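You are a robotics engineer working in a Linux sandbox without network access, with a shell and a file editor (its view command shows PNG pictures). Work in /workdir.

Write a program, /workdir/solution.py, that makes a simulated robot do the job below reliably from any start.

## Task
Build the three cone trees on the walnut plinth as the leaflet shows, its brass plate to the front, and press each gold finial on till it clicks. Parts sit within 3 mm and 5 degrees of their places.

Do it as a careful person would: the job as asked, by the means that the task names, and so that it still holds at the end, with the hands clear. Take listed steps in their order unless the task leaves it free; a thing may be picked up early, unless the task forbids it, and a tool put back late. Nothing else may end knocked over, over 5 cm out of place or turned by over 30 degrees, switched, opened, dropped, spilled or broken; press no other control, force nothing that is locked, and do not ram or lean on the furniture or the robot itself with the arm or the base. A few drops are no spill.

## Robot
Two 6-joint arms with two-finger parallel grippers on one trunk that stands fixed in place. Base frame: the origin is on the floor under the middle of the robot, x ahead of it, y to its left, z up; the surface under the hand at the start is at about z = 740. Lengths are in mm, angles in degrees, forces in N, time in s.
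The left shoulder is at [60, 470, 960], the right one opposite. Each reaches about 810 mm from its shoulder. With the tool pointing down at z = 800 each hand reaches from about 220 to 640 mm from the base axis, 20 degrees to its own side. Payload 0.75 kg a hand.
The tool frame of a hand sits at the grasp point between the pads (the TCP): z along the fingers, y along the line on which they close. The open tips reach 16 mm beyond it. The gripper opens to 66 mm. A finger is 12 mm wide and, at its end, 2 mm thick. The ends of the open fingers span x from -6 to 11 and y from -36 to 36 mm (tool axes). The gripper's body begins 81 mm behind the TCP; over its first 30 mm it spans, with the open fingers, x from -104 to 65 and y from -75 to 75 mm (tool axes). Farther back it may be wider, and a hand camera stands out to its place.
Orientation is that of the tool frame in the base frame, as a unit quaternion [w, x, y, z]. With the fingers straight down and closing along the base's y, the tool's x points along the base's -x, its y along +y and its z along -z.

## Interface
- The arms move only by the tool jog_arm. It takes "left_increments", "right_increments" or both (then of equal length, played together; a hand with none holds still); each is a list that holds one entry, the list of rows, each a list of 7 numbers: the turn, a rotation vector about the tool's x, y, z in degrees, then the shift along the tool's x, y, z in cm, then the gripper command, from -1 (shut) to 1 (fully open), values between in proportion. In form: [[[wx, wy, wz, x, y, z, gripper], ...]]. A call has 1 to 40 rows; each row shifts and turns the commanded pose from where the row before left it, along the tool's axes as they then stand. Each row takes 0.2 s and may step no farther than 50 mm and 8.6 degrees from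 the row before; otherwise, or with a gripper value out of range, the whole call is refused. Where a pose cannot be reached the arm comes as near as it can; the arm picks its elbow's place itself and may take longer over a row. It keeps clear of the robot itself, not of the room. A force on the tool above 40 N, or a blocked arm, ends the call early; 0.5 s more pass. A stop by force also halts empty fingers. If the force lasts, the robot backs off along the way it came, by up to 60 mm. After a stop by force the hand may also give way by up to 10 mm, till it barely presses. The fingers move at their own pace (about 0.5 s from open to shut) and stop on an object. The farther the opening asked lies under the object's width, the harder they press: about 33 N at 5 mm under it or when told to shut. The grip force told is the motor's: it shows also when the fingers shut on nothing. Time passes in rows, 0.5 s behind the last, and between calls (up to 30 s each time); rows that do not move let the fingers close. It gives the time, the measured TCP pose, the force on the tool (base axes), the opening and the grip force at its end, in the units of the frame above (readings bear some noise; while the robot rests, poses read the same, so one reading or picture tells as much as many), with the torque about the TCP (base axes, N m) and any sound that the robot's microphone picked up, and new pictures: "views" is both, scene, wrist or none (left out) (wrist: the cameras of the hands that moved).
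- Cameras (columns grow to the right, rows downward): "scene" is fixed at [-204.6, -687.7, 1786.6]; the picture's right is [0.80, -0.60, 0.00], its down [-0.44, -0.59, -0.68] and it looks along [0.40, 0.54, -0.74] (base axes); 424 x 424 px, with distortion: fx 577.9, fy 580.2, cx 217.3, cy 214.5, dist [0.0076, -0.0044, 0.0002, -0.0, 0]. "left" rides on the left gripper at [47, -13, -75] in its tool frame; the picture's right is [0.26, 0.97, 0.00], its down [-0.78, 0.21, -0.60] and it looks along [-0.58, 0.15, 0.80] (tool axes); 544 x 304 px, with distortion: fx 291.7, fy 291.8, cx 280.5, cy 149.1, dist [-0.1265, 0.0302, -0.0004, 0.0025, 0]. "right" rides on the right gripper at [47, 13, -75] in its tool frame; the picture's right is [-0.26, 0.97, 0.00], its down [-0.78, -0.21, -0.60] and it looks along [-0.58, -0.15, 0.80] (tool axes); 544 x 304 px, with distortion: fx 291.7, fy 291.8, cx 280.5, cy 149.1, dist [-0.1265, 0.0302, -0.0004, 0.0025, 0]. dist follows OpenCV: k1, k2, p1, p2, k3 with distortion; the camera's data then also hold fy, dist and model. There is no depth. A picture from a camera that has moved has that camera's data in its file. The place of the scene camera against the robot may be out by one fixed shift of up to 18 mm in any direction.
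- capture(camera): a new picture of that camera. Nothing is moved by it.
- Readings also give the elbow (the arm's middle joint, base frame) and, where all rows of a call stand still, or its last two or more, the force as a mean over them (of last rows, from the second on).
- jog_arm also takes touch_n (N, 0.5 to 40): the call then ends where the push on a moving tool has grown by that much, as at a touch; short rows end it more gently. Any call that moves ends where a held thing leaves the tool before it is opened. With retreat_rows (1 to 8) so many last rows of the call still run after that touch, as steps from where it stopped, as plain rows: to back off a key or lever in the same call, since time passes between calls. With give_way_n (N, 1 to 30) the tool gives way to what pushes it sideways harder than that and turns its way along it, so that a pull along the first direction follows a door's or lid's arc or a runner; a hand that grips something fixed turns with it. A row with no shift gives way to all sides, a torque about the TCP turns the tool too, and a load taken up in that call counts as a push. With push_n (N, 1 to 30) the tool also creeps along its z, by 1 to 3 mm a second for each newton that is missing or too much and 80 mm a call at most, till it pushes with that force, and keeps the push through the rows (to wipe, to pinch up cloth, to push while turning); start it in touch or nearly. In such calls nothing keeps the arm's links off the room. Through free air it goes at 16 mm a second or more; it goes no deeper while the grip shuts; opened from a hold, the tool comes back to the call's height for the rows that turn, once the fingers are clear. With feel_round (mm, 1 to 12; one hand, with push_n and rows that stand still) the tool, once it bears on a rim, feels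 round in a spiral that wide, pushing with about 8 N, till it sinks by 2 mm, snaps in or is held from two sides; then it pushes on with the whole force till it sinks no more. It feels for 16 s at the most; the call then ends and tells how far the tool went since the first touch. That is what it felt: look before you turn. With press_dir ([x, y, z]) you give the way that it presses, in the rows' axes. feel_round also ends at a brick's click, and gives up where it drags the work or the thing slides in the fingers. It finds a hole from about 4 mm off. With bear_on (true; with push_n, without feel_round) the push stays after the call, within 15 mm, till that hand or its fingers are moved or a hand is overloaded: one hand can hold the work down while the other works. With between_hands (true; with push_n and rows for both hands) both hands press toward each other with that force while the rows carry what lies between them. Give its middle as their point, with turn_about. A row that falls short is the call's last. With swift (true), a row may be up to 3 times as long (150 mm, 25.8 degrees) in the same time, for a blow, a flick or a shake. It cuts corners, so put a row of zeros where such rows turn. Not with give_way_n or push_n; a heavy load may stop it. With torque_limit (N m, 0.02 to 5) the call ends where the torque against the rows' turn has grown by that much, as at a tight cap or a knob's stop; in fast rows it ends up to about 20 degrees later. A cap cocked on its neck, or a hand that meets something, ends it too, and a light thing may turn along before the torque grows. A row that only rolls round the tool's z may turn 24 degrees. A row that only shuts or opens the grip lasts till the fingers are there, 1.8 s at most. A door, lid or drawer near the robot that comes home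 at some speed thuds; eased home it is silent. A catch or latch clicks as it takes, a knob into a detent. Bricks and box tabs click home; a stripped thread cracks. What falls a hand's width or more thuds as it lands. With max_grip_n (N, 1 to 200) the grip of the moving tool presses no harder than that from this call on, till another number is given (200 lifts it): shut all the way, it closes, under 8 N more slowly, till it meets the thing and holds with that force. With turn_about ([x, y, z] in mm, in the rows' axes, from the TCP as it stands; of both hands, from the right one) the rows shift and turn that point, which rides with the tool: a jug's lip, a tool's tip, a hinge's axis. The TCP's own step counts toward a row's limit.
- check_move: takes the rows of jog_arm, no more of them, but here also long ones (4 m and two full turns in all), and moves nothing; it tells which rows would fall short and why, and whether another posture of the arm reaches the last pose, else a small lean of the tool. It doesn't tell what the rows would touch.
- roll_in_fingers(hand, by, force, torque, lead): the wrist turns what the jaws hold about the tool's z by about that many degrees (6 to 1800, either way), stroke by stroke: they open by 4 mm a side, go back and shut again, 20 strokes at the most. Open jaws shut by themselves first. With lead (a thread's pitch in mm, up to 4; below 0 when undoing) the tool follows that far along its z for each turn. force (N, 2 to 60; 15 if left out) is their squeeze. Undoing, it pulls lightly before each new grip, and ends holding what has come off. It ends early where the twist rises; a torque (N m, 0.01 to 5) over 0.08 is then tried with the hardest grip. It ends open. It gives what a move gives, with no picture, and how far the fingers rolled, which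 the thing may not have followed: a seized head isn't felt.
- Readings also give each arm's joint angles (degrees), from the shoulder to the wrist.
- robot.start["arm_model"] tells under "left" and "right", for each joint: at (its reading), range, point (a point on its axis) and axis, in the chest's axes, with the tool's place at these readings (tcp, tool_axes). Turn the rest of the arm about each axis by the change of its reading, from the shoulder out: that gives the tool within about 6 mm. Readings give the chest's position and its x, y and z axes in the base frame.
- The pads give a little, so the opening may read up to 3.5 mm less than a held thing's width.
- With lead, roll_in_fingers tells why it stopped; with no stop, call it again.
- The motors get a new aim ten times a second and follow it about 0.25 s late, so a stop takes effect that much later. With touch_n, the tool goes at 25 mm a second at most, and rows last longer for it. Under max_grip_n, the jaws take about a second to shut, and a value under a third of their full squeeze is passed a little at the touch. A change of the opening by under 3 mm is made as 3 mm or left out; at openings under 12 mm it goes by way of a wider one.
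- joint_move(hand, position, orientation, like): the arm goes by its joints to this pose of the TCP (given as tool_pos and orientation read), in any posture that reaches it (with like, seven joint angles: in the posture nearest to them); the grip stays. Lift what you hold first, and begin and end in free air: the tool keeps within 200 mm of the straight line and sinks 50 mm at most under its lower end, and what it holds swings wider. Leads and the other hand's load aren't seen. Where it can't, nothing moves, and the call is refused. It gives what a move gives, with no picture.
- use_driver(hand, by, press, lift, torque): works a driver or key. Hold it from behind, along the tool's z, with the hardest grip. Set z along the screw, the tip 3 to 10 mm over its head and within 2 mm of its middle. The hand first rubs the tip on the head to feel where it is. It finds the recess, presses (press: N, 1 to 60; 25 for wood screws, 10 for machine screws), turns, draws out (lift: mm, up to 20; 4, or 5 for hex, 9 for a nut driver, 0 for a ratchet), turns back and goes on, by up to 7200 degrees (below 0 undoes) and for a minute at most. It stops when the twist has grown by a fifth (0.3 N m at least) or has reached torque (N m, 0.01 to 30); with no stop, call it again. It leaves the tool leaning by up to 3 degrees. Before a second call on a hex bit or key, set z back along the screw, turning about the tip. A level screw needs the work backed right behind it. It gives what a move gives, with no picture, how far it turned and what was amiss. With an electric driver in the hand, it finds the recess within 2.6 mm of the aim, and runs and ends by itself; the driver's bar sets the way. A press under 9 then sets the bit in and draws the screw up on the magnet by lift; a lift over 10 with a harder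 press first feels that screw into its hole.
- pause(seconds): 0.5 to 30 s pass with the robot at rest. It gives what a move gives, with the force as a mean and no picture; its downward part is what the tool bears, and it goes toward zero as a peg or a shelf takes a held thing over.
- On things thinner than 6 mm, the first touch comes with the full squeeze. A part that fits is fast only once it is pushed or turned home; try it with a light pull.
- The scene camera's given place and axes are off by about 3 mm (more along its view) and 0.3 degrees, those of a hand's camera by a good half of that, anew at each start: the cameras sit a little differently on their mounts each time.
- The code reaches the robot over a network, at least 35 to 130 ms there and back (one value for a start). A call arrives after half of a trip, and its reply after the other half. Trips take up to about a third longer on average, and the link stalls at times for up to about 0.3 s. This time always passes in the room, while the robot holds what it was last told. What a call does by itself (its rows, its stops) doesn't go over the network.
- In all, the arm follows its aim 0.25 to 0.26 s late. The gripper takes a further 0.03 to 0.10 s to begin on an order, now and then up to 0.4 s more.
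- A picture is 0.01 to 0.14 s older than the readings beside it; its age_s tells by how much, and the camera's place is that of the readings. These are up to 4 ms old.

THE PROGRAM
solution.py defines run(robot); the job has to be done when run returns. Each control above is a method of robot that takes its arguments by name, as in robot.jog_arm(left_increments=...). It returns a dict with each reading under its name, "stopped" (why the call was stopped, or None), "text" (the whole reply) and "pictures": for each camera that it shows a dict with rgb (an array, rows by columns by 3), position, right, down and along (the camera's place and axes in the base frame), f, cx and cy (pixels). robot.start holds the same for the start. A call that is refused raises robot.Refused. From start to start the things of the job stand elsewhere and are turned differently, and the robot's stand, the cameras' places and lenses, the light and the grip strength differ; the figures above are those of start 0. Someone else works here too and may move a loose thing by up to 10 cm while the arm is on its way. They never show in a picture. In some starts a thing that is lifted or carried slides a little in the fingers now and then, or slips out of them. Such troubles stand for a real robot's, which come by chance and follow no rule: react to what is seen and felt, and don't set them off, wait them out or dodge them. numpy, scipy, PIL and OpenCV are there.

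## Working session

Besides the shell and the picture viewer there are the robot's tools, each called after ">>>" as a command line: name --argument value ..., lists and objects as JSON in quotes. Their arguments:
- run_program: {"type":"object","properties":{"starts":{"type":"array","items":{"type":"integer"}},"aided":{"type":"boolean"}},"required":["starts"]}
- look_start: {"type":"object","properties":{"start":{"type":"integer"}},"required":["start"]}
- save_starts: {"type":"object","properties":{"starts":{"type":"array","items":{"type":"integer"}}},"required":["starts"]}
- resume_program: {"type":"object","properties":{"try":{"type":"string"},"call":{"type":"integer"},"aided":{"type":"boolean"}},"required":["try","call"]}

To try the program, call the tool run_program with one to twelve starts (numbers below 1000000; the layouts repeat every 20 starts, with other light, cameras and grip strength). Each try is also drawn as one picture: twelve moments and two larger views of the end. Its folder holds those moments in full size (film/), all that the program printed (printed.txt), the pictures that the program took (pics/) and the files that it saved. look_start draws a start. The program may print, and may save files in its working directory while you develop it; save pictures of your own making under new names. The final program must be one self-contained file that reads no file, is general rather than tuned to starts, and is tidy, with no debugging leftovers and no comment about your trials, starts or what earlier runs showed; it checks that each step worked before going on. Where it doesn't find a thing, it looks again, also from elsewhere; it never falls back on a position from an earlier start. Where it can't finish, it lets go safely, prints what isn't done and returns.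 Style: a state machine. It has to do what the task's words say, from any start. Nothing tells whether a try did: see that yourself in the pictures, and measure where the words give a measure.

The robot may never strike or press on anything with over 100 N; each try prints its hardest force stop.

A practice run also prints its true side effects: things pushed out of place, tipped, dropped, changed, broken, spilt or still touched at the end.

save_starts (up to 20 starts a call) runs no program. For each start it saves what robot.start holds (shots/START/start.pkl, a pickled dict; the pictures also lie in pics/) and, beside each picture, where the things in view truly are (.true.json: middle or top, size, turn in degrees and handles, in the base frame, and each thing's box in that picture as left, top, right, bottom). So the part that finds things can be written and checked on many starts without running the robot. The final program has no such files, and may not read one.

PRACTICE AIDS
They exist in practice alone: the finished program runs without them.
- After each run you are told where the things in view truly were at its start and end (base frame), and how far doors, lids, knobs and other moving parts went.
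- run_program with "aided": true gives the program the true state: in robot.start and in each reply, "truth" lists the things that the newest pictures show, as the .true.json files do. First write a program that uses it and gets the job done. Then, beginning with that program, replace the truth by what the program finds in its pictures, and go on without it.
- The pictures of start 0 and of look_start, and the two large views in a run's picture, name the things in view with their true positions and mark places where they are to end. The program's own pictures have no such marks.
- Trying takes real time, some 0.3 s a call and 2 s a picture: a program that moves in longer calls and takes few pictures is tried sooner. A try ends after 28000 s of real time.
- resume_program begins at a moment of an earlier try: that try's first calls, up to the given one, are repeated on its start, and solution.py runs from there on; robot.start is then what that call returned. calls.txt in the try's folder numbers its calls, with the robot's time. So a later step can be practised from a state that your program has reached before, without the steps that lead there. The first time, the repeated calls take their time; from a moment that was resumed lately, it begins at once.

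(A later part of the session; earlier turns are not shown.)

```bash
cd /workdir; cat src/10_geometry.py src/20_arm.py src/25_gripper.py src/30_view.py
```

```text
import copy
import dataclasses
import functools
import itertools

import numpy as np
import cv2
from scipy.optimize import least_squares
from scipy.sparse.csgraph import dijkstra
from scipy.spatial import ConvexHull
from scipy.spatial.transform import Rotation

UP = np.array([0.0, 0.0, 1.0])


# ----------------------------------------------------------------------------- geometry

def turn(vector):
    """Rotation matrix of a rotation vector in degrees."""
    return Rotation.from_rotvec(np.radians(vector)).as_matrix()


def turn_of(matrix):
    """Rotation vector, in degrees, of a rotation matrix."""
    return np.degrees(Rotation.from_matrix(matrix).as_rotvec())


def about(axis, degrees):
    """Rotation matrices about a coordinate axis (0, 1 or 2)."""
    a = np.radians(np.asarray(degrees, float))
    i, j = (axis + 1) % 3, (axis + 2) % 3
    m = np.zeros(a.shape + (3, 3))
    m[..., axis, axis] = 1
    m[..., i, i] = m[..., j, j] = np.cos(a)
    m[..., j, i] = np.sin(a)
    m[..., i, j] = -np.sin(a)
    return m


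def unit(v):
    return v / (np.linalg.norm(v, axis=-1, keepdims=True) + 1e-12)


def angle_between(a, b):
    return float(np.degrees(np.arccos(np.clip(unit(a) @ unit(b), -1, 1))))


def frame_of(axis):
    """A rotation whose z is the given axis."""
    x = np.cross([0.0, 1.0, 0.0], axis) if abs(axis[1]) < 0.9 else np.cross(axis, UP)
    x = unit(x)
    return np.column_stack([x, np.cross(axis, x), axis])


def heading(degrees):
    a = np.radians(degrees)
    return np.stack([np.cos(a), np.sin(a), np.zeros_like(a)], -1)


def attitude(azimuth, lean):
    """Tool pointing down, then leant by `lean` so that the fingers point toward `azimuth`."""
    return about(2, azimuth) @ about(1, 180.0 - np.asarray(lean, float))


class Solid:
    """A convex body, given by its corners."""

    def __init__(self, corners):
        hull = ConvexHull(np.asarray(corners, float))
        self.corners = hull.points[hull.vertices]
        self.planes = np.unique(np.round(hull.equations, 5), axis=0)

    def distance(self, points):
        """Signed distance of points, never overestimated."""
        return (points @ self.planes[:, :3].T + self.planes[:, 3]).max(-1)

    def blocks(self, eye, points, grow=0.0):
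        """Which of the sight lines from eye to the points pass through the body."""
        start = self.planes[:, :3] @ eye + self.planes[:, 3] - grow
        rate = (points - eye) @ self.planes[:, :3].T
        t = -start / np.where(np.abs(rate) < 1e-9, 1e-9, rate)
        enter = np.where(rate < 0, t, 0.0).max(-1)
        leave = np.where(rate >= 0, t, 1.0).min(-1)
        return np.maximum(enter, 0.0) < np.minimum(leave, 1.0)


def box(xs, ys, zs):
    return np.array([[x, y, z] for x in xs for y in ys for z in zs], float)


# ----------------------------------------------------------------------------- the arms

UPPER_ARM = np.array([59.55, 0.0, 300.0])
FOREARM = 300.0
WRIST_TO_TCP = 199.7
JOINT_LOW = np.array([-150.0, -95.0, 14.0, -115.0, 16.0, -168.0])
JOINT_HIGH = np.array([150.0, 66.0, 160.0, 115.0, 118.0, 168.0])
JOINT_LEVERS = np.array([9.0, 9.0, 7.0, 3.5, 4.0, 2.5])
# What a calibration holds: joint offsets, shift and tilt of the shoulder, turn and shift of
# the camera on its mount, and the sag of the wrist under the gripper's weight.
CAL_START = np.array([0.0] * 17 + [0.3])
CAL_SPREAD = np.array([1, .5, .5, 3, 2, 3, 5, 5, 8, .3, .3, .15, .15, .15, 1.3, 1.3, 1.3, .15])


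class Kinematics:
    """One arm: where its motors say the tool is, and where it truly is once calibrated."""

    def __init__(self, side):
        self.side = side
        self.shoulder = np.array([60.0, -470.0 * side, 960.0])
        self.cal = CAL_START.copy()
        self.mount = None

    def chain(self, q):
        """Elbow, wrist, forearm frame and tool rotation for joint angles."""
        s = self.side
        upper = about(2, s * q[..., 0]) @ about(1, q[..., 1])
        elbow = self.shoulder + upper @ UPPER_ARM
        fore = upper @ about(1, q[..., 2]) @ about(2, s * q[..., 3])
        tool = fore @ about(1, q[..., 4]) @ about(2, s * q[..., 5])
        return elbow, elbow + FOREARM * fore[..., 2], fore, tool

    def read_pose(self, q):
        _, wrist, _, tool = self.chain(q)
        return tool, wrist + WRIST_TO_TCP * tool[..., 2]

    def read_joints(self, rot, pos):
        """Inverse of read_pose; NaN where the pose is out of reach."""
        w = pos - WRIST_TO_TCP * rot[..., 2] - self.shoulder
        d, a, b = np.linalg.norm(w, axis=-1), np.linalg.norm(UPPER_ARM), FOREARM
        azimuth = np.degrees(np.arctan2(w[..., 1], w[..., 0]))
        slope = np.degrees(np.arctan2(np.hypot(w[..., 0], w[..., 1]), w[..., 2]))
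        with np.errstate(invalid="ignore"):
            upper = slope - np.degrees(np.arccos((a * a + d * d - b * b) / (2 * a * d)))
            fore = slope + np.degrees(np.arccos((b * b + d * d - a * a) / (2 * b * d)))
        upper = upper - np.degrees(np.arctan2(UPPER_ARM[0], UPPER_ARM[2]))
        m = np.swapaxes(about(2, azimuth) @ about(1, fore), -1, -2) @ rot
        roll = np.degrees(np.arctan2(m[..., 1, 2], m[..., 0, 2]))
        pitch = np.degrees(np.arccos(np.clip(m[..., 2, 2], -1, 1)))
        spin = np.degrees(np.arctan2(m[..., 2, 1], -m[..., 2, 0]))
        s = self.side
        return np.stack([s * azimuth, upper, fore - upper, s * roll, pitch, s * spin], -1)

    def joint_errors(self, q, cal):
        _, _, fore, tool = self.chain(q)
        moment = np.cross(tool @ np.array([-0.16, 0.0, 0.72]), -UP)
        axes = np.stack([self.side * fore[..., 2], fore[..., 1], self.side * tool[..., 2]], -2)
        sag = cal[17] * (axes @ moment[..., None])[..., 0]
        return cal[:6] + np.concatenate([np.zeros_like(sag), sag], -1)

    def pose(self, q, cal=None):
        """True rotation and position of the tool."""
        cal = self.cal if cal is None else cal
        rot, pos = self.read_pose(q + self.joint_errors(q, cal))
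        tilt = about(0, cal[9]) @ about(1, cal[10])
        return tilt @ rot, (pos - self.shoulder) @ tilt.T + self.shoulder + cal[6:9]

    def joints(self, rot, pos):
        """Inverse of pose; NaN where the pose is out of reach or near a joint's limit."""
        tilt = about(0, self.cal[9]) @ about(1, self.cal[10])
        pos = (pos - self.shoulder - self.cal[6:9]) @ tilt + self.shoulder
        q = self.read_joints(tilt.T @ rot, pos)
        q = q - self.joint_errors(q - self.cal[:6], self.cal)
        allowed = ((q > JOINT_LOW) & (q < JOINT_HIGH)).all(-1)
        return np.where(allowed[..., None], q, np.nan)

    def lens(self, cal=None):
        """True rotation and position of the camera in the tool's axes."""
        cal = self.cal if cal is None else cal
        return self.mount[0] @ turn(cal[11:14]), self.mount[1] + cal[14:17]

    def camera(self, q, cal=None):
        """True rotation and position of the camera."""
        (rot, pos), (lens_rot, lens_pos) = self.pose(q, cal), self.lens(cal)
        return rot @ lens_rot, pos + rot @ lens_pos

    def joints_of(self, view):
        """The joint angles at which a picture was taken, from its camera's given place."""
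        rot = view.rot @ self.mount[0].T
        return self.read_joints(rot, view.eye - rot @ self.mount[1])


@functools.lru_cache(maxsize=None)
def gripper_solids(opening, side):
    """The gripper as convex bodies in the tool's axes: the fingers first, then the body."""
    half = opening / 2
    bodies = []
    for s in (1, -1):
        sections = [((-1, 8), 0, 2, 16.5), ((-8, 12), 0, 9, 0), ((-24, 25), 3.5, 29, -35), ((-29, 29), 5, 29, -50)]
        bodies.append(np.vstack([box(xs, (s * (half + a), s * (half + b)), (z,)) for xs, a, b, z in sections]))
    bodies.append(box((-22, 21), (-half - 29, half + 29), (-73, -52)))
    bodies.append(box((-25, 23), (-75, 75), (-100, -73)))
    bodies.append(box((-40, 12), (-16, 16), (-135, -85)))
    bodies.append([[x, y, z] for x, z in ((-104, -96), (-64, -113), (-74, -135), (-112, -118), (-40, -135))
                   for y in (-22, 22)])
    bodies.append(box((23, 64), (13 * side - 11, 13 * side + 11), (-93, -71)))
    bodies.append(np.vstack([40 * heading(np.arange(0, 360, 45.0)) + z * UP for z in (-135, -230)]))
    return [Solid(corners) for corners in bodies]


@functools.lru_cache(maxsize=None)
def gripper_points(opening, side):
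    """Points spread over the gripper's outside: those of the fingers, and those of the body."""
    solids, groups = gripper_solids(opening, side), []
    for solid in solids:
        triangles = solid.corners[ConvexHull(solid.corners).simplices]
        shares = np.array([[a, b, 24 - a - b] for a in range(25) for b in range(25 - a)]) / 24
        points = (shares @ triangles).reshape(-1, 3)
        points = points[np.unique(np.floor(points / 10), axis=0, return_index=True)[1]]
        points = points[np.min([other.distance(points) for other in solids], 0) > -1]
        groups.append(np.vstack([solid.corners, points]))
    return np.vstack(groups[:2]), np.vstack(groups[2:])


# ----------------------------------------------------------------------------- pictures

GAMMA = 2.2


def sample(image, uv):
    """Bilinear look-up of an image at pixel positions of any shape."""
    flat = uv.reshape(-1, 2).astype(np.float32)
    count = len(flat)
    padded = np.zeros((count // 1024 + 1, 1024, 2), np.float32)
    padded.reshape(-1, 2)[:count] = flat
    out = cv2.remap(image, padded, None, cv2.INTER_LINEAR, borderMode=cv2.BORDER_REPLICATE)
    return out.reshape((-1,) + image.shape[2:])[:count].reshape(uv.shape[:-1] + image.shape[2:])


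class View:
    """A picture with the place of its camera and of the grippers that may hide things in it."""

    def __init__(self, picture):
        self.rgb = np.ascontiguousarray(picture["rgb"])
        self.size = np.array(self.rgb.shape[1::-1], float)
        self.focal = np.array([picture["f"], picture.get("fy", picture["f"])], float)
        self.centre = np.array([picture["cx"], picture["cy"]], float)
        self.dist = np.array(picture.get("dist", np.zeros(5)), float)
        axes = np.column_stack([picture["right"], picture["down"], picture["along"]])
        self.rot = Rotation.from_matrix(axes).as_matrix()
        self.eye = np.array(picture["position"], float)
        self.screens = []
        self.light = cv2.GaussianBlur((self.rgb.astype(np.float32) / 255) ** GAMMA, (0, 0), 0.6)
        self.grey = self.light.mean(2)
        self.level = cv2.GaussianBlur(self.grey, (0, 0), 2.5) + 0.012

    def pixels(self, local):
        """Pixels of points given in the camera's axes; far outside for points it cannot see."""
        z = np.maximum(local[..., 2], 1e-3)
        x, y = np.clip(local[..., 0] / z, -1.6, 1.6), np.clip(local[..., 1] / z, -1.6, 1.6)
        k1, k2, p1, p2, k3 = self.dist
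        r = x * x + y * y
        gain = 1 + r * (k1 + r * (k2 + r * k3))
        u = x * gain + 2 * p1 * x * y + p2 * (r + 2 * x * x)
        v = y * gain + 2 * p2 * x * y + p1 * (r + 2 * y * y)
        uv = np.stack([u, v], -1) * self.focal + self.centre
        return np.where(local[..., 2:] > 5, uv, -1e4)

    def project(self, points):
        return self.pixels((points - self.eye) @ self.rot)

    def rays(self, uv):
        matrix = np.array([[self.focal[0], 0, self.centre[0]], [0, self.focal[1], self.centre[1]], [0, 0, 1]])
        xy = cv2.undistortPoints(np.asarray(uv, float).reshape(-1, 1, 2), matrix, self.dist)[:, 0]
        return unit(np.column_stack([xy, np.ones(len(xy))])) @ self.rot.T

    def on_level(self, uv, height):
        """Where the pixels' rays meet a level plane."""
        rays = self.rays(uv)
        return self.eye + rays * ((height - self.eye[2]) / np.minimum(rays[:, 2], -1e-3))[:, None]

    def inside(self, uv, border=3.0):
        return ((uv >= border) & (uv <= self.size - 1 - border)).all(-1)

    def sees(self, points, border=3.0):
        """Which points lie in the picture with no gripper before them."""
        seen = self.inside(self.project(points), border)
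        for rot, pos, solids in self.screens:
            eye, local = (self.eye - pos) @ rot, (points - pos) @ rot
            for solid in solids:
                seen &= ~solid.blocks(eye, local, 0.8)
        return seen


class HandView(View):
    """A picture of a hand's camera, placed by the arm's calibration."""

    def __init__(self, picture, kin, opening):
        super().__init__(picture)
        self.kin, self.q, self.opening = kin, kin.joints_of(self), opening
        self.place()

    def place(self):
        self.rot, self.eye = self.kin.camera(self.q)
        self.tool = self.kin.pose(self.q)
        self.screens = [(*self.tool, gripper_solids(round(self.opening), self.kin.side)[:2])]

    def past(self, solid):
        """The same picture, with a body in the fingers that hides what lies behind it."""
        view = copy.copy(self)
        view.screens = self.screens + [(*self.tool, [solid])]
        return view

    def from_tool(self):
        """The same picture, placed in the tool's axes."""
        view = copy.copy(self)
        view.rot, view.eye = self.kin.lens()
        view.screens = [(np.eye(3), np.zeros(3), solids) for _, _, solids in self.screens]
        return view
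```

```bash
cd /workdir; cat src/35_shape.py src/37_parts.py src/40_fit.py
```

```text
# ----------------------------------------------------------------------------- turned shapes

FAR = 30.0


class Shape:
    """A part turned about its z axis. The profile (radius, height) runs anticlockwise."""

    GRID = 0.25

    def __init__(self, profile, smooth=()):
        self.profile = np.array(profile, float)
        self.smooth = set(smooth)
        self.radius, self.height = self.profile.max(0)
        step = np.roll(self.profile, -1, 0) - self.profile
        self.normals = unit(np.column_stack([step[:, 1], -step[:, 0]]))
        cells = np.ceil(np.array([self.radius, self.height]) / self.GRID).astype(int) + 5
        mask = np.zeros(cells[::-1], np.uint8)
        cv2.fillPoly(mask, [np.round(self.profile / self.GRID + [0, 2]).astype(np.int32)], 1)
        self.filled = cv2.erode(mask, np.ones((3, 3), np.uint8)) > 0
        self.outline = self.profile[1:-1]
        solid = np.vstack([[0, 0], self.outline, [0, self.height]])
        mask = np.ones((2 * int(self.height + 2 * FAR), 2 * int(self.radius + FAR)), np.uint8)
        cv2.fillPoly(mask, [np.round(2 * (solid + [0, FAR])).astype(np.int32)], 0)
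        self.gaps = cv2.distanceTransform(mask, cv2.DIST_L2, 5) / 2

    def distance(self, radius, height):
        """How far points lie outside the shape with its bore filled in, up to FAR."""
        rows, cols = self.gaps.shape
        return self.gaps[np.clip(2 * (height + FAR) + 0.5, 0, rows - 1).astype(int),
                         np.minimum(2 * radius + 0.5, cols - 1).astype(int)]

    def surface(self, spacing=9.0):
        """Points spread over the outside."""
        points = []
        for (r, z), (r2, z2) in zip(self.outline, np.vstack([self.outline[1:], [0, self.height]])):
            for t in np.arange(0, 1, spacing / max(np.hypot(r2 - r, z2 - z), spacing)):
                radius = r + t * (r2 - r)
                around = heading(np.linspace(0, 360, int(7 * radius / spacing) + 3, endpoint=False))
                points.append(radius * around + (z + t * (z2 - z)) * UP)
        return np.vstack(points + [self.height * UP])

    def unhidden(self, points, eye):
        """Which points of its surface the shape itself leaves in sight."""
        steps = np.arange(0.7, min(2.5 * self.radius + 15, 90), 0.9)
        walk = points[:, None] + unit(eye - points)[:, None] * steps[:, None]
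        rows, cols = self.filled.shape
        r = np.minimum(np.hypot(walk[..., 0], walk[..., 1]) / self.GRID + 0.5, cols - 1).astype(int)
        z = np.clip(walk[..., 2] / self.GRID + 2.5, 0, rows - 1).astype(int)
        return ~self.filled[z, r].any(1)

    def edges(self, eye, spacing):
        """Points, tangents and curve numbers of the rims and outlines seen from the eye."""
        reach, bearing = np.hypot(eye[0], eye[1]) + 1e-9, np.degrees(np.arctan2(eye[1], eye[0]))
        points, tangents, curves = [], [], []
        count = len(self.profile)
        for i, (r, z) in enumerate(self.profile):
            r2, z2 = self.profile[(i + 1) % count]
            if r > 0:
                n = int(np.clip(2 * np.pi * r / spacing, 16, 64))
                around = heading(bearing + (np.arange(n) + 0.5) * 360 / n)
                if i in self.smooth:
                    facing = self.normals[[i - 1, i]] @ [around @ eye - r, np.full(n, eye[2] - z)]
                    around = around[facing[0] * facing[1] < 0]
                points.append(r * around + z * UP)
                tangents.append(np.cross(UP, around))
                curves.append(np.full(len(around), i))
            nr, nz = self.normals[i]
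            cosine = (r - nz * (eye[2] - z) / nr) / reach if nr > 0.05 else 2.0
            if abs(cosine) < 1:
                n = int(np.clip(np.hypot(r2 - r, z2 - z) / spacing, 1, 40))
                t = ((np.arange(n) + 0.5) / n)[:, None]
                for k, sign in enumerate((1, -1)):
                    out = heading(bearing + sign * np.degrees(np.arccos(cosine)))
                    a, b = r * out + z * UP, r2 * out + z2 * UP
                    points.append(a + t * (b - a))
                    tangents.append(np.tile(unit(b - a), (n, 1)))
                    curves.append(np.full(n, (k + 1) * count + i))
        points, tangents, curves = map(np.concatenate, (points, tangents, curves))
        keep = self.unhidden(points, eye)
        return points[keep], tangents[keep], curves[keep]


# ----------------------------------------------------------------------------- the parts

def rod_shape(length):
    return Shape([(0, 0), (3.7, 0), (4.95, 1.3), (4.95, length - 13), (4.2, length - 12.3), (3.1, length - 12.3),
                  (3.1, length - 1.2), (2.1, length), (0, length)], smooth=(1, 2, 4, 6))


def disc_shape(radius):
    return Shape([(5.5, 0), (radius, 0), (radius, 3.2), (radius - 6.5, 3.2), (radius - 6.5, 8), (11, 8), (11, 20),
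                  (5.5, 20)])


def cone_shape(radius, height):
    return Shape([(radius - 2, 0), (radius, 0), (8.6, height), (5.8, height)])


SPOOL = Shape([(5.3, 0.5), (17, 0), (17, 3), (15.3, 4.4), (15.3, 29.6), (17, 31), (17, 34), (5.3, 33.5)])
COLLAR = Shape([(23, 0), (25, 0), (20.3, 20), (18.8, 20)])
FINIAL = Shape([(3.2, 0), (7, 0), (9.7, 3), (11.1, 6.5), (11.5, 10.5), (11, 14.5), (9.2, 18.3), (4.6, 23.1), (0, 30.6)],
               smooth=range(1, 8))
HOLE = Shape([(0, 0), (5.4, 0), (0, 0.01)])
TENON = Shape([(0, 0), (3.1, 0), (3.1, 9.8), (2.1, 11), (0, 11)], smooth=(1, 2))
ROD_TOP = rod_shape(60)
BALL = 11.0
BALL_SHAPE = Shape([(11.3 * np.sin(a), BALL - BALL * np.cos(a)) for a in np.linspace(0, np.pi, 9)], smooth=range(9))


@dataclasses.dataclass(eq=False)
class Kind:
    """What a part looks like, how it is held and how high above the plinth its foot belongs."""

    name: str
    role: str
    shape: Shape
    rings: tuple
    seat: float
    grip: float
    depth: float
    width: float
    opening: float
    force: float


def rod(name, length):
    return Kind(name, "rod", rod_shape(length), (), -22.0, max(44, length - 132), 7, 9.9, 32, 200)


def disc(name, radius):
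    return Kind(name, "disc", disc_shape(radius), ((radius, 3), (11, 20), (5.3, 20)), 34.0, 19.5, 9, 22, 42, 200)


def cone(name, radius, height):
    rings = ((radius, 3), (8.6, height), (5.8, height))
    return Kind(name, "cone", cone_shape(radius, height), rings, 37.2, height - 22, 8, 32.5, 52, 12)


def collar(cone_height):
    return Kind("collar", "collar", COLLAR, ((19, 20), (25, 3)), cone_height - 24.0, 12, 9, 51, 66, 12)


def finial(cone_height):
    return Kind("finial", "finial", FINIAL, ((11.8, 11),), cone_height + 37.5, 12, 10, 22.5, 44, 200)


SPOOL_KIND = Kind("spool", "spool", SPOOL, ((17, 34), (5.3, 34)), 0.0, 32, 8, 34, 54, 200)
# The leaflet: its steps in order, each with the trees from the robot's right to its left.
LEAFLET = [
    [rod("short rod", 151.5), rod("long rod", 191.5), rod("medium rod", 171.5)],
    [SPOOL_KIND] * 3,
    [disc("small disc", 29), disc("large disc", 39), disc("medium disc", 34)],
    [cone("brocade cone", 27.5, 80), cone("paisley cone", 37.5, 120), cone("striped cone", 32.5, 100)],
    [collar(80), collar(120), collar(100)],
    [finial(80), finial(120), finial(100)],
]


class Part:
    def __init__(self, kind, pose):
        self.kind, self.pose = kind, pose

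    def middle(self):
        return self.pose.at(self.kind.shape.height / 2)

    def top(self):
        return self.pose.at(self.kind.shape.height)

    def surface(self):
        return self.kind.shape.surface() @ frame_of(self.pose.axis).T + self.pose.foot

    def bounds(self):
        ends = np.array([self.pose.foot, self.top()])
        girth = self.kind.shape.radius * np.sqrt(np.maximum(1 - self.pose.axis ** 2, 0))
        return ends.min(0) - girth, ends.max(0) + girth

    def distance(self, points):
        offsets = points - self.pose.foot
        height = offsets @ self.pose.axis
        radius = np.sqrt(np.maximum((offsets ** 2).sum(-1) - height ** 2, 0))
        return self.kind.shape.distance(radius, height)


class Block:
    """A box that the hands keep away from."""

    def __init__(self, middle, size, rot=np.eye(3)):
        self.middle, self.half, self.rot = np.array(middle, float), np.array(size) / 2, rot

    def bounds(self):
        reach = np.abs(self.rot) @ self.half
        return self.middle - reach, self.middle + reach

    def distance(self, points):
        return np.linalg.norm(np.maximum(np.abs((points - self.middle) @ self.rot) - self.half, 0), axis=-1)


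# ----------------------------------------------------------------------------- fitting edges

class Pose:
    """Where a turned part is: the middle of its foot, and its axis."""

    def __init__(self, foot, axis=UP):
        self.foot = np.array(foot, float)
        self.axis = unit(np.array(axis, float))

    def at(self, height):
        return self.foot + height * self.axis

    def moved(self, rot, pos):
        return Pose(rot @ self.foot + pos, rot @ self.axis)

    def within(self, rot, pos):
        return Pose((self.foot - pos) @ rot, self.axis @ rot)

    def stepped(self, step, pivot):
        """Shifted by step[:3] and turned by step[3:] (degrees) about the point at that height."""
        axis = turn(step[3:]) @ self.axis
        return Pose(self.at(pivot) + step[:3] - pivot * axis, axis)


class Trace:
    """The picture's edges across the curves of a model."""

    def __init__(self, view, points, tangents, pivot, axis, window):
        uv = view.project(points)
        along = unit(view.project(points + 0.05 * tangents) - uv)
        across = along[:, ::-1] * [1, -1]
        shift = np.stack([((view.project(points + 0.05 * e) - uv) * across).sum(1) for e in np.eye(3)], 1) / 0.05
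        self.jacobian = np.hstack([shift, np.radians(np.cross(points - pivot, shift))])
        self.swelling = (unit(np.cross(axis, np.cross(points - pivot, axis))) * shift).sum(1, keepdims=True)
        self.offsets = np.arange(-np.ceil(window), np.ceil(window) + 0.1, 0.5)
        reach = np.arange(-np.ceil(window) - 1, np.ceil(window) + 1.1, 0.5)
        line = uv[:, None] + reach[:, None] * across[:, None]
        before, on, after = (sample(view.light, line + k * along[:, None]) for k in (-1.0, 0.0, 1.0))
        mean = (before + on + after) / 3
        slope = np.linalg.norm(mean[:, 2:] - mean[:, :-2], axis=-1)
        aslant = np.linalg.norm(after - before, axis=-1)[:, 1:-1] / 2
        contrast = np.maximum(slope - 1.3 * aslant, 0)[:, 1:-1] / sample(view.level, line[:, 2:-2])
        self.strength = contrast ** 2 / (contrast ** 2 + 0.15 ** 2)
        low, mid, high = slope[:, :-2], slope[:, 1:-1], slope[:, 2:]
        self.peaks = np.where((mid >= low) & (mid > high), self.strength, 0.0)
        self.peak_at = self.offsets + np.clip(0.25 * (high - low) / np.maximum(2 * mid - low - high, 1e-6), -0.3, 0.3)

    def scores(self, steps):
        """Summed edge strength for each trial step of the model."""
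        index = np.rint((steps @ self.jacobian.T - self.offsets[0]) * 2).astype(int)
        padded = np.pad(self.strength, ((0, 0), (1, 1)))
        return padded[np.arange(len(padded)), np.clip(index + 1, 0, padded.shape[1] - 1)].sum(1)

    def pulls(self, step, sigma):
        """For each point the likeliest edge's offset, and its weight."""
        likely = self.peaks * np.exp(-0.5 * ((self.peak_at - (self.jacobian @ step[:6])[:, None]) / sigma) ** 2)
        rows, best = np.arange(len(likely)), likely.argmax(1)
        return self.peak_at[rows, best], likely[rows, best]


def visible_edges(view, shape, pose, spacing_px=2.5):
    """The shape's edge points and tangents in the room that the view should show."""
    frame = frame_of(pose.axis)
    distance = np.linalg.norm(pose.at(shape.height / 2) - view.eye)
    points, tangents, curves = shape.edges((view.eye - pose.foot) @ frame, spacing_px * distance / view.focal[0])
    points, tangents = points @ frame.T + pose.foot, tangents @ frame.T
    keep = view.sees(points)
    return points[keep], tangents[keep], curves[keep]


def traces_of(shape, pose, views, pivot, spread):
    """A trace for each view that shows the shape, as wide as the spread calls for."""
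    traces = []
    for view in views:
        middle = pose.at(shape.height / 2)
        scale = view.focal[0] / np.linalg.norm(middle - view.eye)
        if view.inside(view.project(middle), -scale * max(shape.radius, shape.height / 2)):
            points, tangents, _ = visible_edges(view, shape, pose)
            play = spread[:3].max() + np.radians(spread[3:].max()) * max(shape.radius, shape.height - pivot, pivot)
            if len(points) >= 8:
                traces.append(Trace(view, points, tangents, pose.at(pivot), pose.axis, min(3 + 2.5 * play * scale, 80)))
    return traces


def fit_pose(shape, guess, views, spread, pivot=0.0):
    """Lays a shape on the pictures' edges. Gives its pose and the share of its edges found.

    spread is how far the guess may be off: three shifts, and three turns about the point at
    the pivot's height. Edges may all show a little outside or inside the shape."""
    spread = np.array(spread, float) + 1e-3
    traces = traces_of(shape, guess, views, pivot, spread)
    count = sum(len(trace.jacobian) for trace in traces)
    if count < 20:
        return guess, 0.0
    noise = np.random.default_rng(0).normal(size=(1200, 6)) * spread
    best = np.zeros((1, 6))
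    for width in (1.2, 0.4, 0.15, 0.06):
        steps = np.vstack([best, np.resize(best, noise.shape) + width * noise])
        scores = sum(trace.scores(steps) for trace in traces) / count - 0.006 * ((steps / spread) ** 2).sum(1)
        best = steps[np.argsort(-scores)[:12]]
    total, firmness = best[0], np.append(spread, 0.15) ** -2
    for sigmas in ((2.0, 1.4, 1.0), (1.0, 0.8, 0.8)):
        traces = traces_of(shape, guess.stepped(total, pivot), views, pivot, np.zeros(6))
        if not traces:
            return guess, 0.0
        jacobian, step = np.vstack([np.hstack([trace.jacobian, trace.swelling]) for trace in traces]), np.zeros(7)
        for sigma in sigmas:
            offsets, weights = np.hstack([trace.pulls(step, sigma) for trace in traces])
            weighed = jacobian.T * weights
            step = np.linalg.solve(weighed @ jacobian + np.diag(firmness), weighed @ offsets - firmness * [*total, 0])
        total = total + step[:6]
    return guess.stepped(total, pivot), float(weights.mean())
```

```bash
cd /workdir; cat src/42_holes.py src/44_calibrate.py src/46_find.py
```

```text
# ----------------------------------------------------------------------------- holes

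RING = heading(np.arange(0, 360, 11.25))
HOLE_RADIUS = 5.4


def trace_hole(view, uv, area):
    """Fits a level circle's outline to a dark spot; gives its middle and its radius per mm of range."""
    spot = view.eye + view.rays(uv)[0]
    spokes = view.project(view.eye + 300 * (spot - view.eye) + RING) - uv
    gain = np.sqrt(area / np.pi / abs(np.linalg.det(spokes[[0, 8]])))
    steps = np.linspace(0.4, 1.6, 25)
    basis = np.column_stack([np.ones(len(RING)), RING[:, :2]])
    for _ in range(3):
        levels = sample(view.grey, uv + gain * steps[:, None] * spokes[:, None])
        rise = np.maximum(np.diff(levels, axis=1), 0) ** 3 + 1e-9
        edge = rise @ (steps[1:] + steps[:-1]) / 2 / rise.sum(1)
        fit = np.linalg.lstsq(basis, edge, rcond=None)[0]
        uv, gain = uv + gain * fit[1:] @ spokes[[0, 8]], gain * fit[0]
    dark, light = levels[:, :4].mean(), np.percentile(levels[:, 14:].max(1), 15)
    if np.std(edge - basis @ fit) > 0.085 or dark > 0.45 * light:
        return None
    return uv, gain / 300


def dark_holes(view):
    """Pixels and angular radii of the round, dark, upward holes in a picture."""
    around = cv2.morphologyEx(view.grey, cv2.MORPH_CLOSE, cv2.getStructuringElement(cv2.MORPH_ELLIPSE, (25, 25)))
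    holes = []
    for share in (0.15, 0.3, 0.45):
        _, _, stats, centres = cv2.connectedComponentsWithStats((view.grey < share * around - 0.001).astype(np.uint8), 4)
        for (_, _, width, height, area), uv in zip(stats, centres):
            if not (10 < area < 450 and area > 0.55 * width * height and max(width, height) < 2.2 * min(width, height)):
                continue
            if not view.inside(uv, max(width, height)) or view.rays(uv)[0, 2] > -0.5:
                continue
            if any(np.linalg.norm(uv - known) < 4 for known, _ in holes):
                continue
            hole = trace_hole(view, uv, area)
            if hole is not None:
                holes.append(hole)
    return holes


# ----------------------------------------------------------------------------- calibration

PLINTH_TOP = 774.0
HOLE_PITCH = 105.0
HOLE_LEVELS = np.array([766.0, PLINTH_TOP, 780.0, 826.0, 846.0, 866.0])


class Trouble(Exception):
    """A step did not work."""


class Calibration:
    """Finds the arms' errors from holes that show in several pictures (bundle adjustment)."""

    def __init__(self, views):
        self.views = views
        self.kins = list(dict.fromkeys(view.kin for view in views))
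        found = [(i, uv, size) for i, view in enumerate(views) for uv, size in dark_holes(view)]
        self.owner = np.array([i for i, _, _ in found], int)
        self.size = np.array([size for _, _, size in found])
        self.local = np.array([views[i].rays(uv)[0] @ views[i].rot for i, uv, _ in found]).reshape(-1, 3)
        self.arm = np.array([self.kins.index(views[i].kin) for i in self.owner], int)
        self.q = np.array([views[i].q for i in self.owner]).reshape(-1, 6)

    def sight_lines(self, cals):
        rots, eyes = np.zeros((len(self.q), 3, 3)), np.zeros((len(self.q), 3))
        for arm, (kin, cal) in enumerate(zip(self.kins, cals)):
            mine = self.arm == arm
            rots[mine], eyes[mine] = kin.camera(self.q[mine], cal)
        return rots, eyes, (rots @ self.local[..., None])[..., 0]

    def rough_wrist(self, arm):
        """Tries wrist errors on a grid and keeps those under which the most holes coincide."""
        kin, mine = self.kins[arm], self.arm == arm
        apart = self.owner[mine][:, None] != self.owner[mine]
        best = -1.0
        for wrist in itertools.product(np.arange(-9, 9.1, 1.5), np.arange(-6, 6.1, 1.5), np.arange(-9, 9.1, 3)):
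            cal = CAL_START.copy()
            cal[3:6] = wrist
            rots, eyes = kin.camera(self.q[mine], cal)
            rays = (rots @ self.local[mine][..., None])[..., 0]
            spots = eyes + rays * ((PLINTH_TOP - eyes[:, 2]) / rays[:, 2])[:, None]
            score = (np.exp(-((spots[:, None] - spots) ** 2).sum(-1) / (2 * 9.0 ** 2)) * apart).sum()
            if score > best:
                best, kin.cal = score, cal

    def gather(self, use, levels, within):
        """Groups sightings into holes: a list of (place, sighting numbers)."""
        _, eyes, rays = self.sight_lines([kin.cal for kin in self.kins])
        ranges = (np.array(levels)[:, None] - eyes[:, 2]) / rays[:, 2]
        places = (eyes + ranges[..., None] * rays)[:, use].reshape(-1, 3)
        towards = places[:, None] - eyes
        radius = np.linalg.norm(towards, axis=-1) * self.size
        miss = np.linalg.norm(np.cross(towards, rays), axis=-1)
        near = np.exp(-0.5 * (miss / within) ** 2) * (miss < 2 * within) * (np.abs(radius - HOLE_RADIUS) < 1.2) * use
        holes = []
        while len(places):
            best = near.sum(1).argmax()
            members = np.flatnonzero(near[best])
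            if len(members) < 3:
                break
            holes.append((places[best], members))
            near[:, members] = 0
        return holes

    def adjust(self, holes, firmness):
        """Fits the arms' errors and the holes' places; firmness is each height's spread."""
        members = np.concatenate([members for _, members in holes])
        which = np.repeat(np.arange(len(holes)), [len(members) for _, members in holes])
        guess = np.array([place for place, _ in holes])
        count = len(CAL_START) * len(self.kins)

        def misses(x):
            cals, places = x[:count].reshape(len(self.kins), -1), x[count:].reshape(-1, 3)
            rots, eyes, _ = self.sight_lines(cals)
            seen = unit(((places[which] - eyes[members])[:, None] @ rots[members])[:, 0])
            sights = (seen - self.local[members]).ravel() / 0.0008
            heights = (places[:, 2] - guess[:, 2]) / firmness
            doubtful = np.concatenate([sights, heights])
            return np.concatenate([np.sign(doubtful) * np.sqrt(4 * np.log1p(doubtful ** 2 / 4)),
                                   ((cals - CAL_START) / CAL_SPREAD).ravel()])

        start = np.concatenate([kin.cal for kin in self.kins] + [guess.ravel()])
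        x = least_squares(misses, start, x_scale="jac", max_nfev=40, ftol=1e-4).x
        for kin, cal in zip(self.kins, x[:count].reshape(len(self.kins), -1)):
            kin.cal = cal
        return [(place, members) for place, (_, members) in zip(x[count:].reshape(-1, 3), holes)]

    def solve(self):
        """Calibrates both arms; returns the holes' places, the plinth's three first."""
        rows, others = [], []
        for arm in range(len(self.kins)):
            self.rough_wrist(arm)
            for within in (8.0, 4.0):
                holes = self.gather(self.arm == arm, [PLINTH_TOP], within)
                if len(holes) < 3:
                    raise Trouble("too few holes were seen")
                holes = self.adjust(holes, 8.0)
            row = plinth_row([place for place, _ in holes])
            rows.append([holes[i] for i in row])
            others += [hole for i, hole in enumerate(holes) if i not in row]
        plinth = [(np.mean([place for place, _ in same], 0) * [1, 1, 0] + PLINTH_TOP * UP,
                   np.concatenate([members for _, members in same])) for same in zip(*rows)]
        self.adjust(plinth + others, np.array([0.1] * 3 + [20.0] * len(others)))
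        for within, firmness in ((1.5, 2.0), (0.7, 0.3)):
            holes = self.adjust(self.gather(self.arm >= 0, HOLE_LEVELS, within), firmness)
        for view in self.views:
            view.place()
        places = [place for place, _ in holes]
        row = plinth_row(places)
        return [places[i] for i in row] + [place for i, place in enumerate(places) if i not in row]


def plinth_row(places):
    """Numbers of the three holes that lie as the plinth's do, from right to left."""
    def misfit(row):
        a, b, c = (places[i] for i in row)
        return np.linalg.norm(a + c - 2 * b) + abs(np.linalg.norm(c - a) - 2 * HOLE_PITCH) / 2 + abs(c[2] - a[2])

    order = sorted((i for i, place in enumerate(places) if abs(place[2] - PLINTH_TOP) < 20), key=lambda i: places[i][1])
    row = min(itertools.combinations(order, 3), key=misfit, default=None)
    if row is None or misfit(row) > 10:
        raise Trouble("the plinth was not found")
    return list(row)


# ----------------------------------------------------------------------------- finding parts

class Plan:
    """Top-down maps of a patch of the table, put together from several pictures."""

    CELL = 2.0

    def __init__(self, views, low, high):
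        self.views = views
        xs, ys = (np.arange(a, b, self.CELL) for a, b in zip(low, high))
        self.grid = np.stack(np.meshgrid(xs, ys, [0.0], indexing="ij"), -1)[:, :, 0]
        self.levels = {}

    def level(self, height):
        """Mean edge directions, as doubled angles, on a level plane."""
        if height not in self.levels:
            coarse, size = self.grid[::4, ::4] + height * UP, self.grid.shape[1::-1]
            edges, weights = 0.0, 0.0
            cells = np.stack(np.meshgrid(np.arange(size[0]), np.arange(size[1])), -1).astype(np.float32) / 4
            for view in self.views:
                near = np.clip(400 / np.linalg.norm(coarse - view.eye, axis=-1), 0, 1.3) ** 3
                seen = cv2.erode((view.sees(coarse) * near).astype(np.float32), np.ones((3, 3)))
                weight = cv2.remap(seen, cells, None, cv2.INTER_LINEAR)[..., None]
                uv = cv2.remap(view.project(coarse).astype(np.float32), cells, None, cv2.INTER_LINEAR)
                light = cv2.remap(view.light, uv, None, cv2.INTER_LINEAR)
                dx, dy = (cv2.Sobel(light, -1, i, 1 - i, scale=0.125) for i in (0, 1))
                xx, yy, xy = ((a * b).sum(2) for a, b in ((dx, dx), (dy, dy), (dx, dy)))
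                floor = (0.12 * cv2.remap(view.level, uv, None, cv2.INTER_LINEAR)) ** 2 + 1e-9
                edges = edges + weight * np.dstack([xx - yy, 2 * xy]) / (xx + yy + floor)[..., None]
                weights = weights + weight
            self.levels[height] = edges / (weights + 0.5)
        return self.levels[height]

    def match(self, corners, height):
        """How well a closed, level outline about each cell lies on edges."""
        reach = int(np.abs(corners).max() / self.CELL) + 4
        kernel, total = np.zeros((2 * reach + 1, 2 * reach + 1, 2)), 0.0
        for a, b in zip(corners, np.roll(corners, -1, 0)):
            length, twice = np.linalg.norm(b - a), 2 * np.arctan2(*(b - a)[1::-1])
            count = int(2 * length) + 1
            cells = np.rint((a + np.outer((np.arange(count) + 0.5) / count, b - a)) / self.CELL).astype(int) + reach
            np.add.at(kernel, (cells[:, 0], cells[:, 1]), -length / count * np.array([np.cos(twice), np.sin(twice)]))
            total += length
        kernel, edges = cv2.GaussianBlur(kernel, (0, 0), 0.5) / total, self.level(height)
        return sum(cv2.filter2D(edges[..., k], -1, kernel[..., k], borderType=cv2.BORDER_CONSTANT) for k in (0, 1))

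    def best_turn(self, corners, height, angles):
        """For each cell the best match of an outline turned by one of the angles, and that angle."""
        scores = np.array([self.match(corners @ about(2, angle).T, height) for angle in angles])
        return scores.max(0), np.asarray(angles)[scores.argmax(0)]

    def peaks(self, scores, count, apart=10.0):
        size = 2 * int(apart / self.CELL) + 1
        tops = scores >= cv2.dilate(scores, np.ones((size, size)))
        order = np.argsort(-scores[tops])[:count]
        return [tuple(cell) for cell in np.argwhere(tops)[order]]


def rectangle(depth, width):
    return np.array([[-1, -1, 0], [1, -1, 0], [1, 1, 0], [-1, 1, 0]]) * [depth / 2, width / 2, 0]


TABLE_TOP = 738.0
BOARD_TOP = 746.0
STANDING = (2.0, 2.0, 0.3, 0.3, 0.3, 0.0)
TILTED = (2.5, 2.5, 2.0, 3.5, 3.5, 0.0)
LYING = (1.5, 1.5, 0.5, 1.0, 1.0, 6.0)
TABLE_AREA = (180.0, -640.0), (780.0, 640.0)
LEAST_MATCH = {"spool": 0.42, "disc": 0.42, "cone": 0.4, "collar": 0.3, "finial": 0.3}
LEAST_SUPPORT = {"rod": 0.28, "spool": 0.38, "disc": 0.38, "cone": 0.4, "collar": 0.3, "finial": 0.38}


def nearest_views(views, point, count=6):
    return sorted((view for view in views if view.sees(point)), key=lambda view: np.linalg.norm(view.eye - point))[:count]


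def gold(view, points, middle):
    """How golden (0 to 1) points look: gold has far less blue than what lies round the middle."""
    light = sample(view.light, view.project(np.vstack([middle + 26 * RING, points])))
    blue = light[:, 2] / (light.sum(1) + 0.003)
    return np.clip(1 - blue[len(RING):] / np.median(blue[:len(RING)]), 0, 1)


def finial_pose(standing, views):
    """A finial stands, unless its gold spike shows beside the ball."""
    ball = standing.at(BALL)
    axes = heading(np.arange(0, 360, 7.5))
    golden, counts = 0.0, 0.5
    for view in views:
        spikes = ball + 14.5 * axes
        clear = view.sees(spikes) & (np.linalg.norm(np.cross(spikes - ball, unit(ball - view.eye)), axis=1) > 12.8)
        golden, counts = golden + clear * gold(view, spikes, ball), counts + clear
    if np.max(golden / counts) < 0.35:
        return standing
    axis = unit(np.maximum(golden / counts - 0.25, 0) ** 2 @ axes)
    return Pose(ball - BALL * axis, axis)


def resting_pose(kind, spot, views, board):
    """The way that a part rests with its top over a spot, and how well the pictures bear it out."""
    shape, spot = kind.shape, spot * [1, 1, 0]
    local = (spot - board.middle) @ board.rot
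    beyond = np.abs(local[:2]) - board.half[:2]
    outward = board.rot[:, beyond.argmax()] * np.sign(local[beyond.argmax()])
    views = nearest_views(views, spot + (BOARD_TOP + shape.height / 2) * UP)
    if kind.role == "finial":
        standing = Pose(spot + (BOARD_TOP if beyond.max() < 0 else TABLE_TOP) * UP)
        standing, _ = fit_pose(BALL_SHAPE, standing, views, STANDING)
        if not views or np.mean([gold(view, standing.at(BALL) + 6 * RING, standing.at(BALL)) for view in views]) < 0.5:
            return standing, 0.0
        guess = finial_pose(standing, views)
        return fit_pose(shape, guess, views, STANDING if guess.axis[2] > 0.5 else LYING, BALL)
    fits = []
    if beyond.max() < 3:
        fits.append(fit_pose(shape, Pose(spot + BOARD_TOP * UP), views, STANDING))
    if beyond.max() > shape.radius - 3:
        fits.append(fit_pose(shape, Pose(spot + TABLE_TOP * UP), views, STANDING))
    if 0 < beyond.max() < shape.radius + 12:
        axis = unit(UP + outward * 8 / (1.4 * shape.radius + 5))
        guess = Pose(spot + (BOARD_TOP - 2.5) * UP - shape.height * axis * [1, 1, 0], axis)
        fits.append(fit_pose(shape, guess, views, TILTED, shape.height))
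    return max(fits, key=lambda fit: fit[1])


def find_upright(plan, kind, board, known, wanted):
    """Up to so many further parts of a kind that stand (finials may lie) clear of the known ones."""
    scores = np.mean([plan.match(radius * RING, BOARD_TOP + height) for radius, height in kind.rings], 0)
    found = []
    for cell in plan.peaks(scores, 14):
        spot = plan.grid[cell] + (BOARD_TOP + 10) * UP
        if len(found) == wanted or scores[cell] < LEAST_MATCH[kind.role]:
            break
        if any(thing.distance(spot) < min(kind.shape.radius - 6, 10) for thing in known + found):
            continue
        pose, support = resting_pose(kind, spot, plan.views, board)
        if support > LEAST_SUPPORT[kind.role]:
            found.append(Part(kind, pose))
    return found


def find_board(plan):
    """The board under the parts, by the three edges that the robot's stand cannot hide."""
    scores, angles = plan.best_turn(rectangle(380, 900)[[0, 1, 2, 3, 2, 1]], BOARD_TOP, np.arange(-6, 6.1, 0.5))
    cell = plan.peaks(scores, 1)[0]
    return Block(plan.grid[cell] + (BOARD_TOP - 4) * UP, (380, 900, 8), about(2, angles[cell]))


def find_plinth(plan, last):
    """The plinth by the outline of its top, turned about as it was last seen."""
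    was = np.degrees(np.arctan2(last.rot[1, 0], last.rot[0, 0]))
    scores, angles = plan.best_turn(rectangle(90, 320), PLINTH_TOP, was + np.arange(-30, 30.1, 0.75))
    cell = plan.peaks(scores, 1)[0]
    if scores[cell] < 0.3:
        raise Trouble("the plinth was not found")
    return plan.grid[cell] + PLINTH_TOP * UP + np.outer([-1, 0, 1], HOLE_PITCH * heading(angles[cell] + 90))


def find_rack(plan, plinth):
    """The rack in which the rods come."""
    scores, angles = plan.best_turn(rectangle(30, 200), BOARD_TOP + 25, np.arange(-20.0, 21))
    scores[plinth.distance(plan.grid + PLINTH_TOP * UP) < 15] = 0
    cell = plan.peaks(scores, 1)[0]
    if scores[cell] < 0.4:
        raise Trouble("the rack was not found")
    return Block(plan.grid[cell] + (BOARD_TOP + 12.5) * UP, (32, 202, 25), about(2, angles[cell]))


def find_rods(plan, rack, kinds):
    """Those of the rods that stand in the rack."""
    fits = []
    for offset in (-70, 0, 70):
        guess = Pose(rack.middle + offset * rack.rot[:, 1] - 12.5 * UP)
        views = nearest_views(plan.views, guess.at(135), 8)
        fits.append([fit_pose(kind.shape, guess, views, (2, 2, 0.2, 0.7, 0.7, 0)) for kind in kinds])
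    orders = itertools.permutations(range(3), len(kinds))
    order = max(orders, key=lambda slots: sum(fits[s][i][1] for i, s in enumerate(slots)))
    return [Part(kinds[i], fits[s][i][0]) for i, s in enumerate(order) if fits[s][i][1] > LEAST_SUPPORT["rod"]]


def find_leaflet(plan, rack):
    """The leaflet on its stand, which leans back behind the rack."""
    scores, angles = plan.best_turn(rectangle(0, 420), TABLE_TOP, np.arange(-25.0, 26))
    behind = plan.grid - rack.middle
    scores[(behind[..., 0] < 75) | (behind[..., 0] > 200) | (np.abs(behind[..., 1]) > 200)] = 0
    cell = plan.peaks(scores, 1)[0]
    rot = about(2, angles[cell]) @ about(1, 22)
    return Block(plan.grid[cell] + TABLE_TOP * UP + rot @ [48, 0, 160], (100, 520, 360), rot)
```

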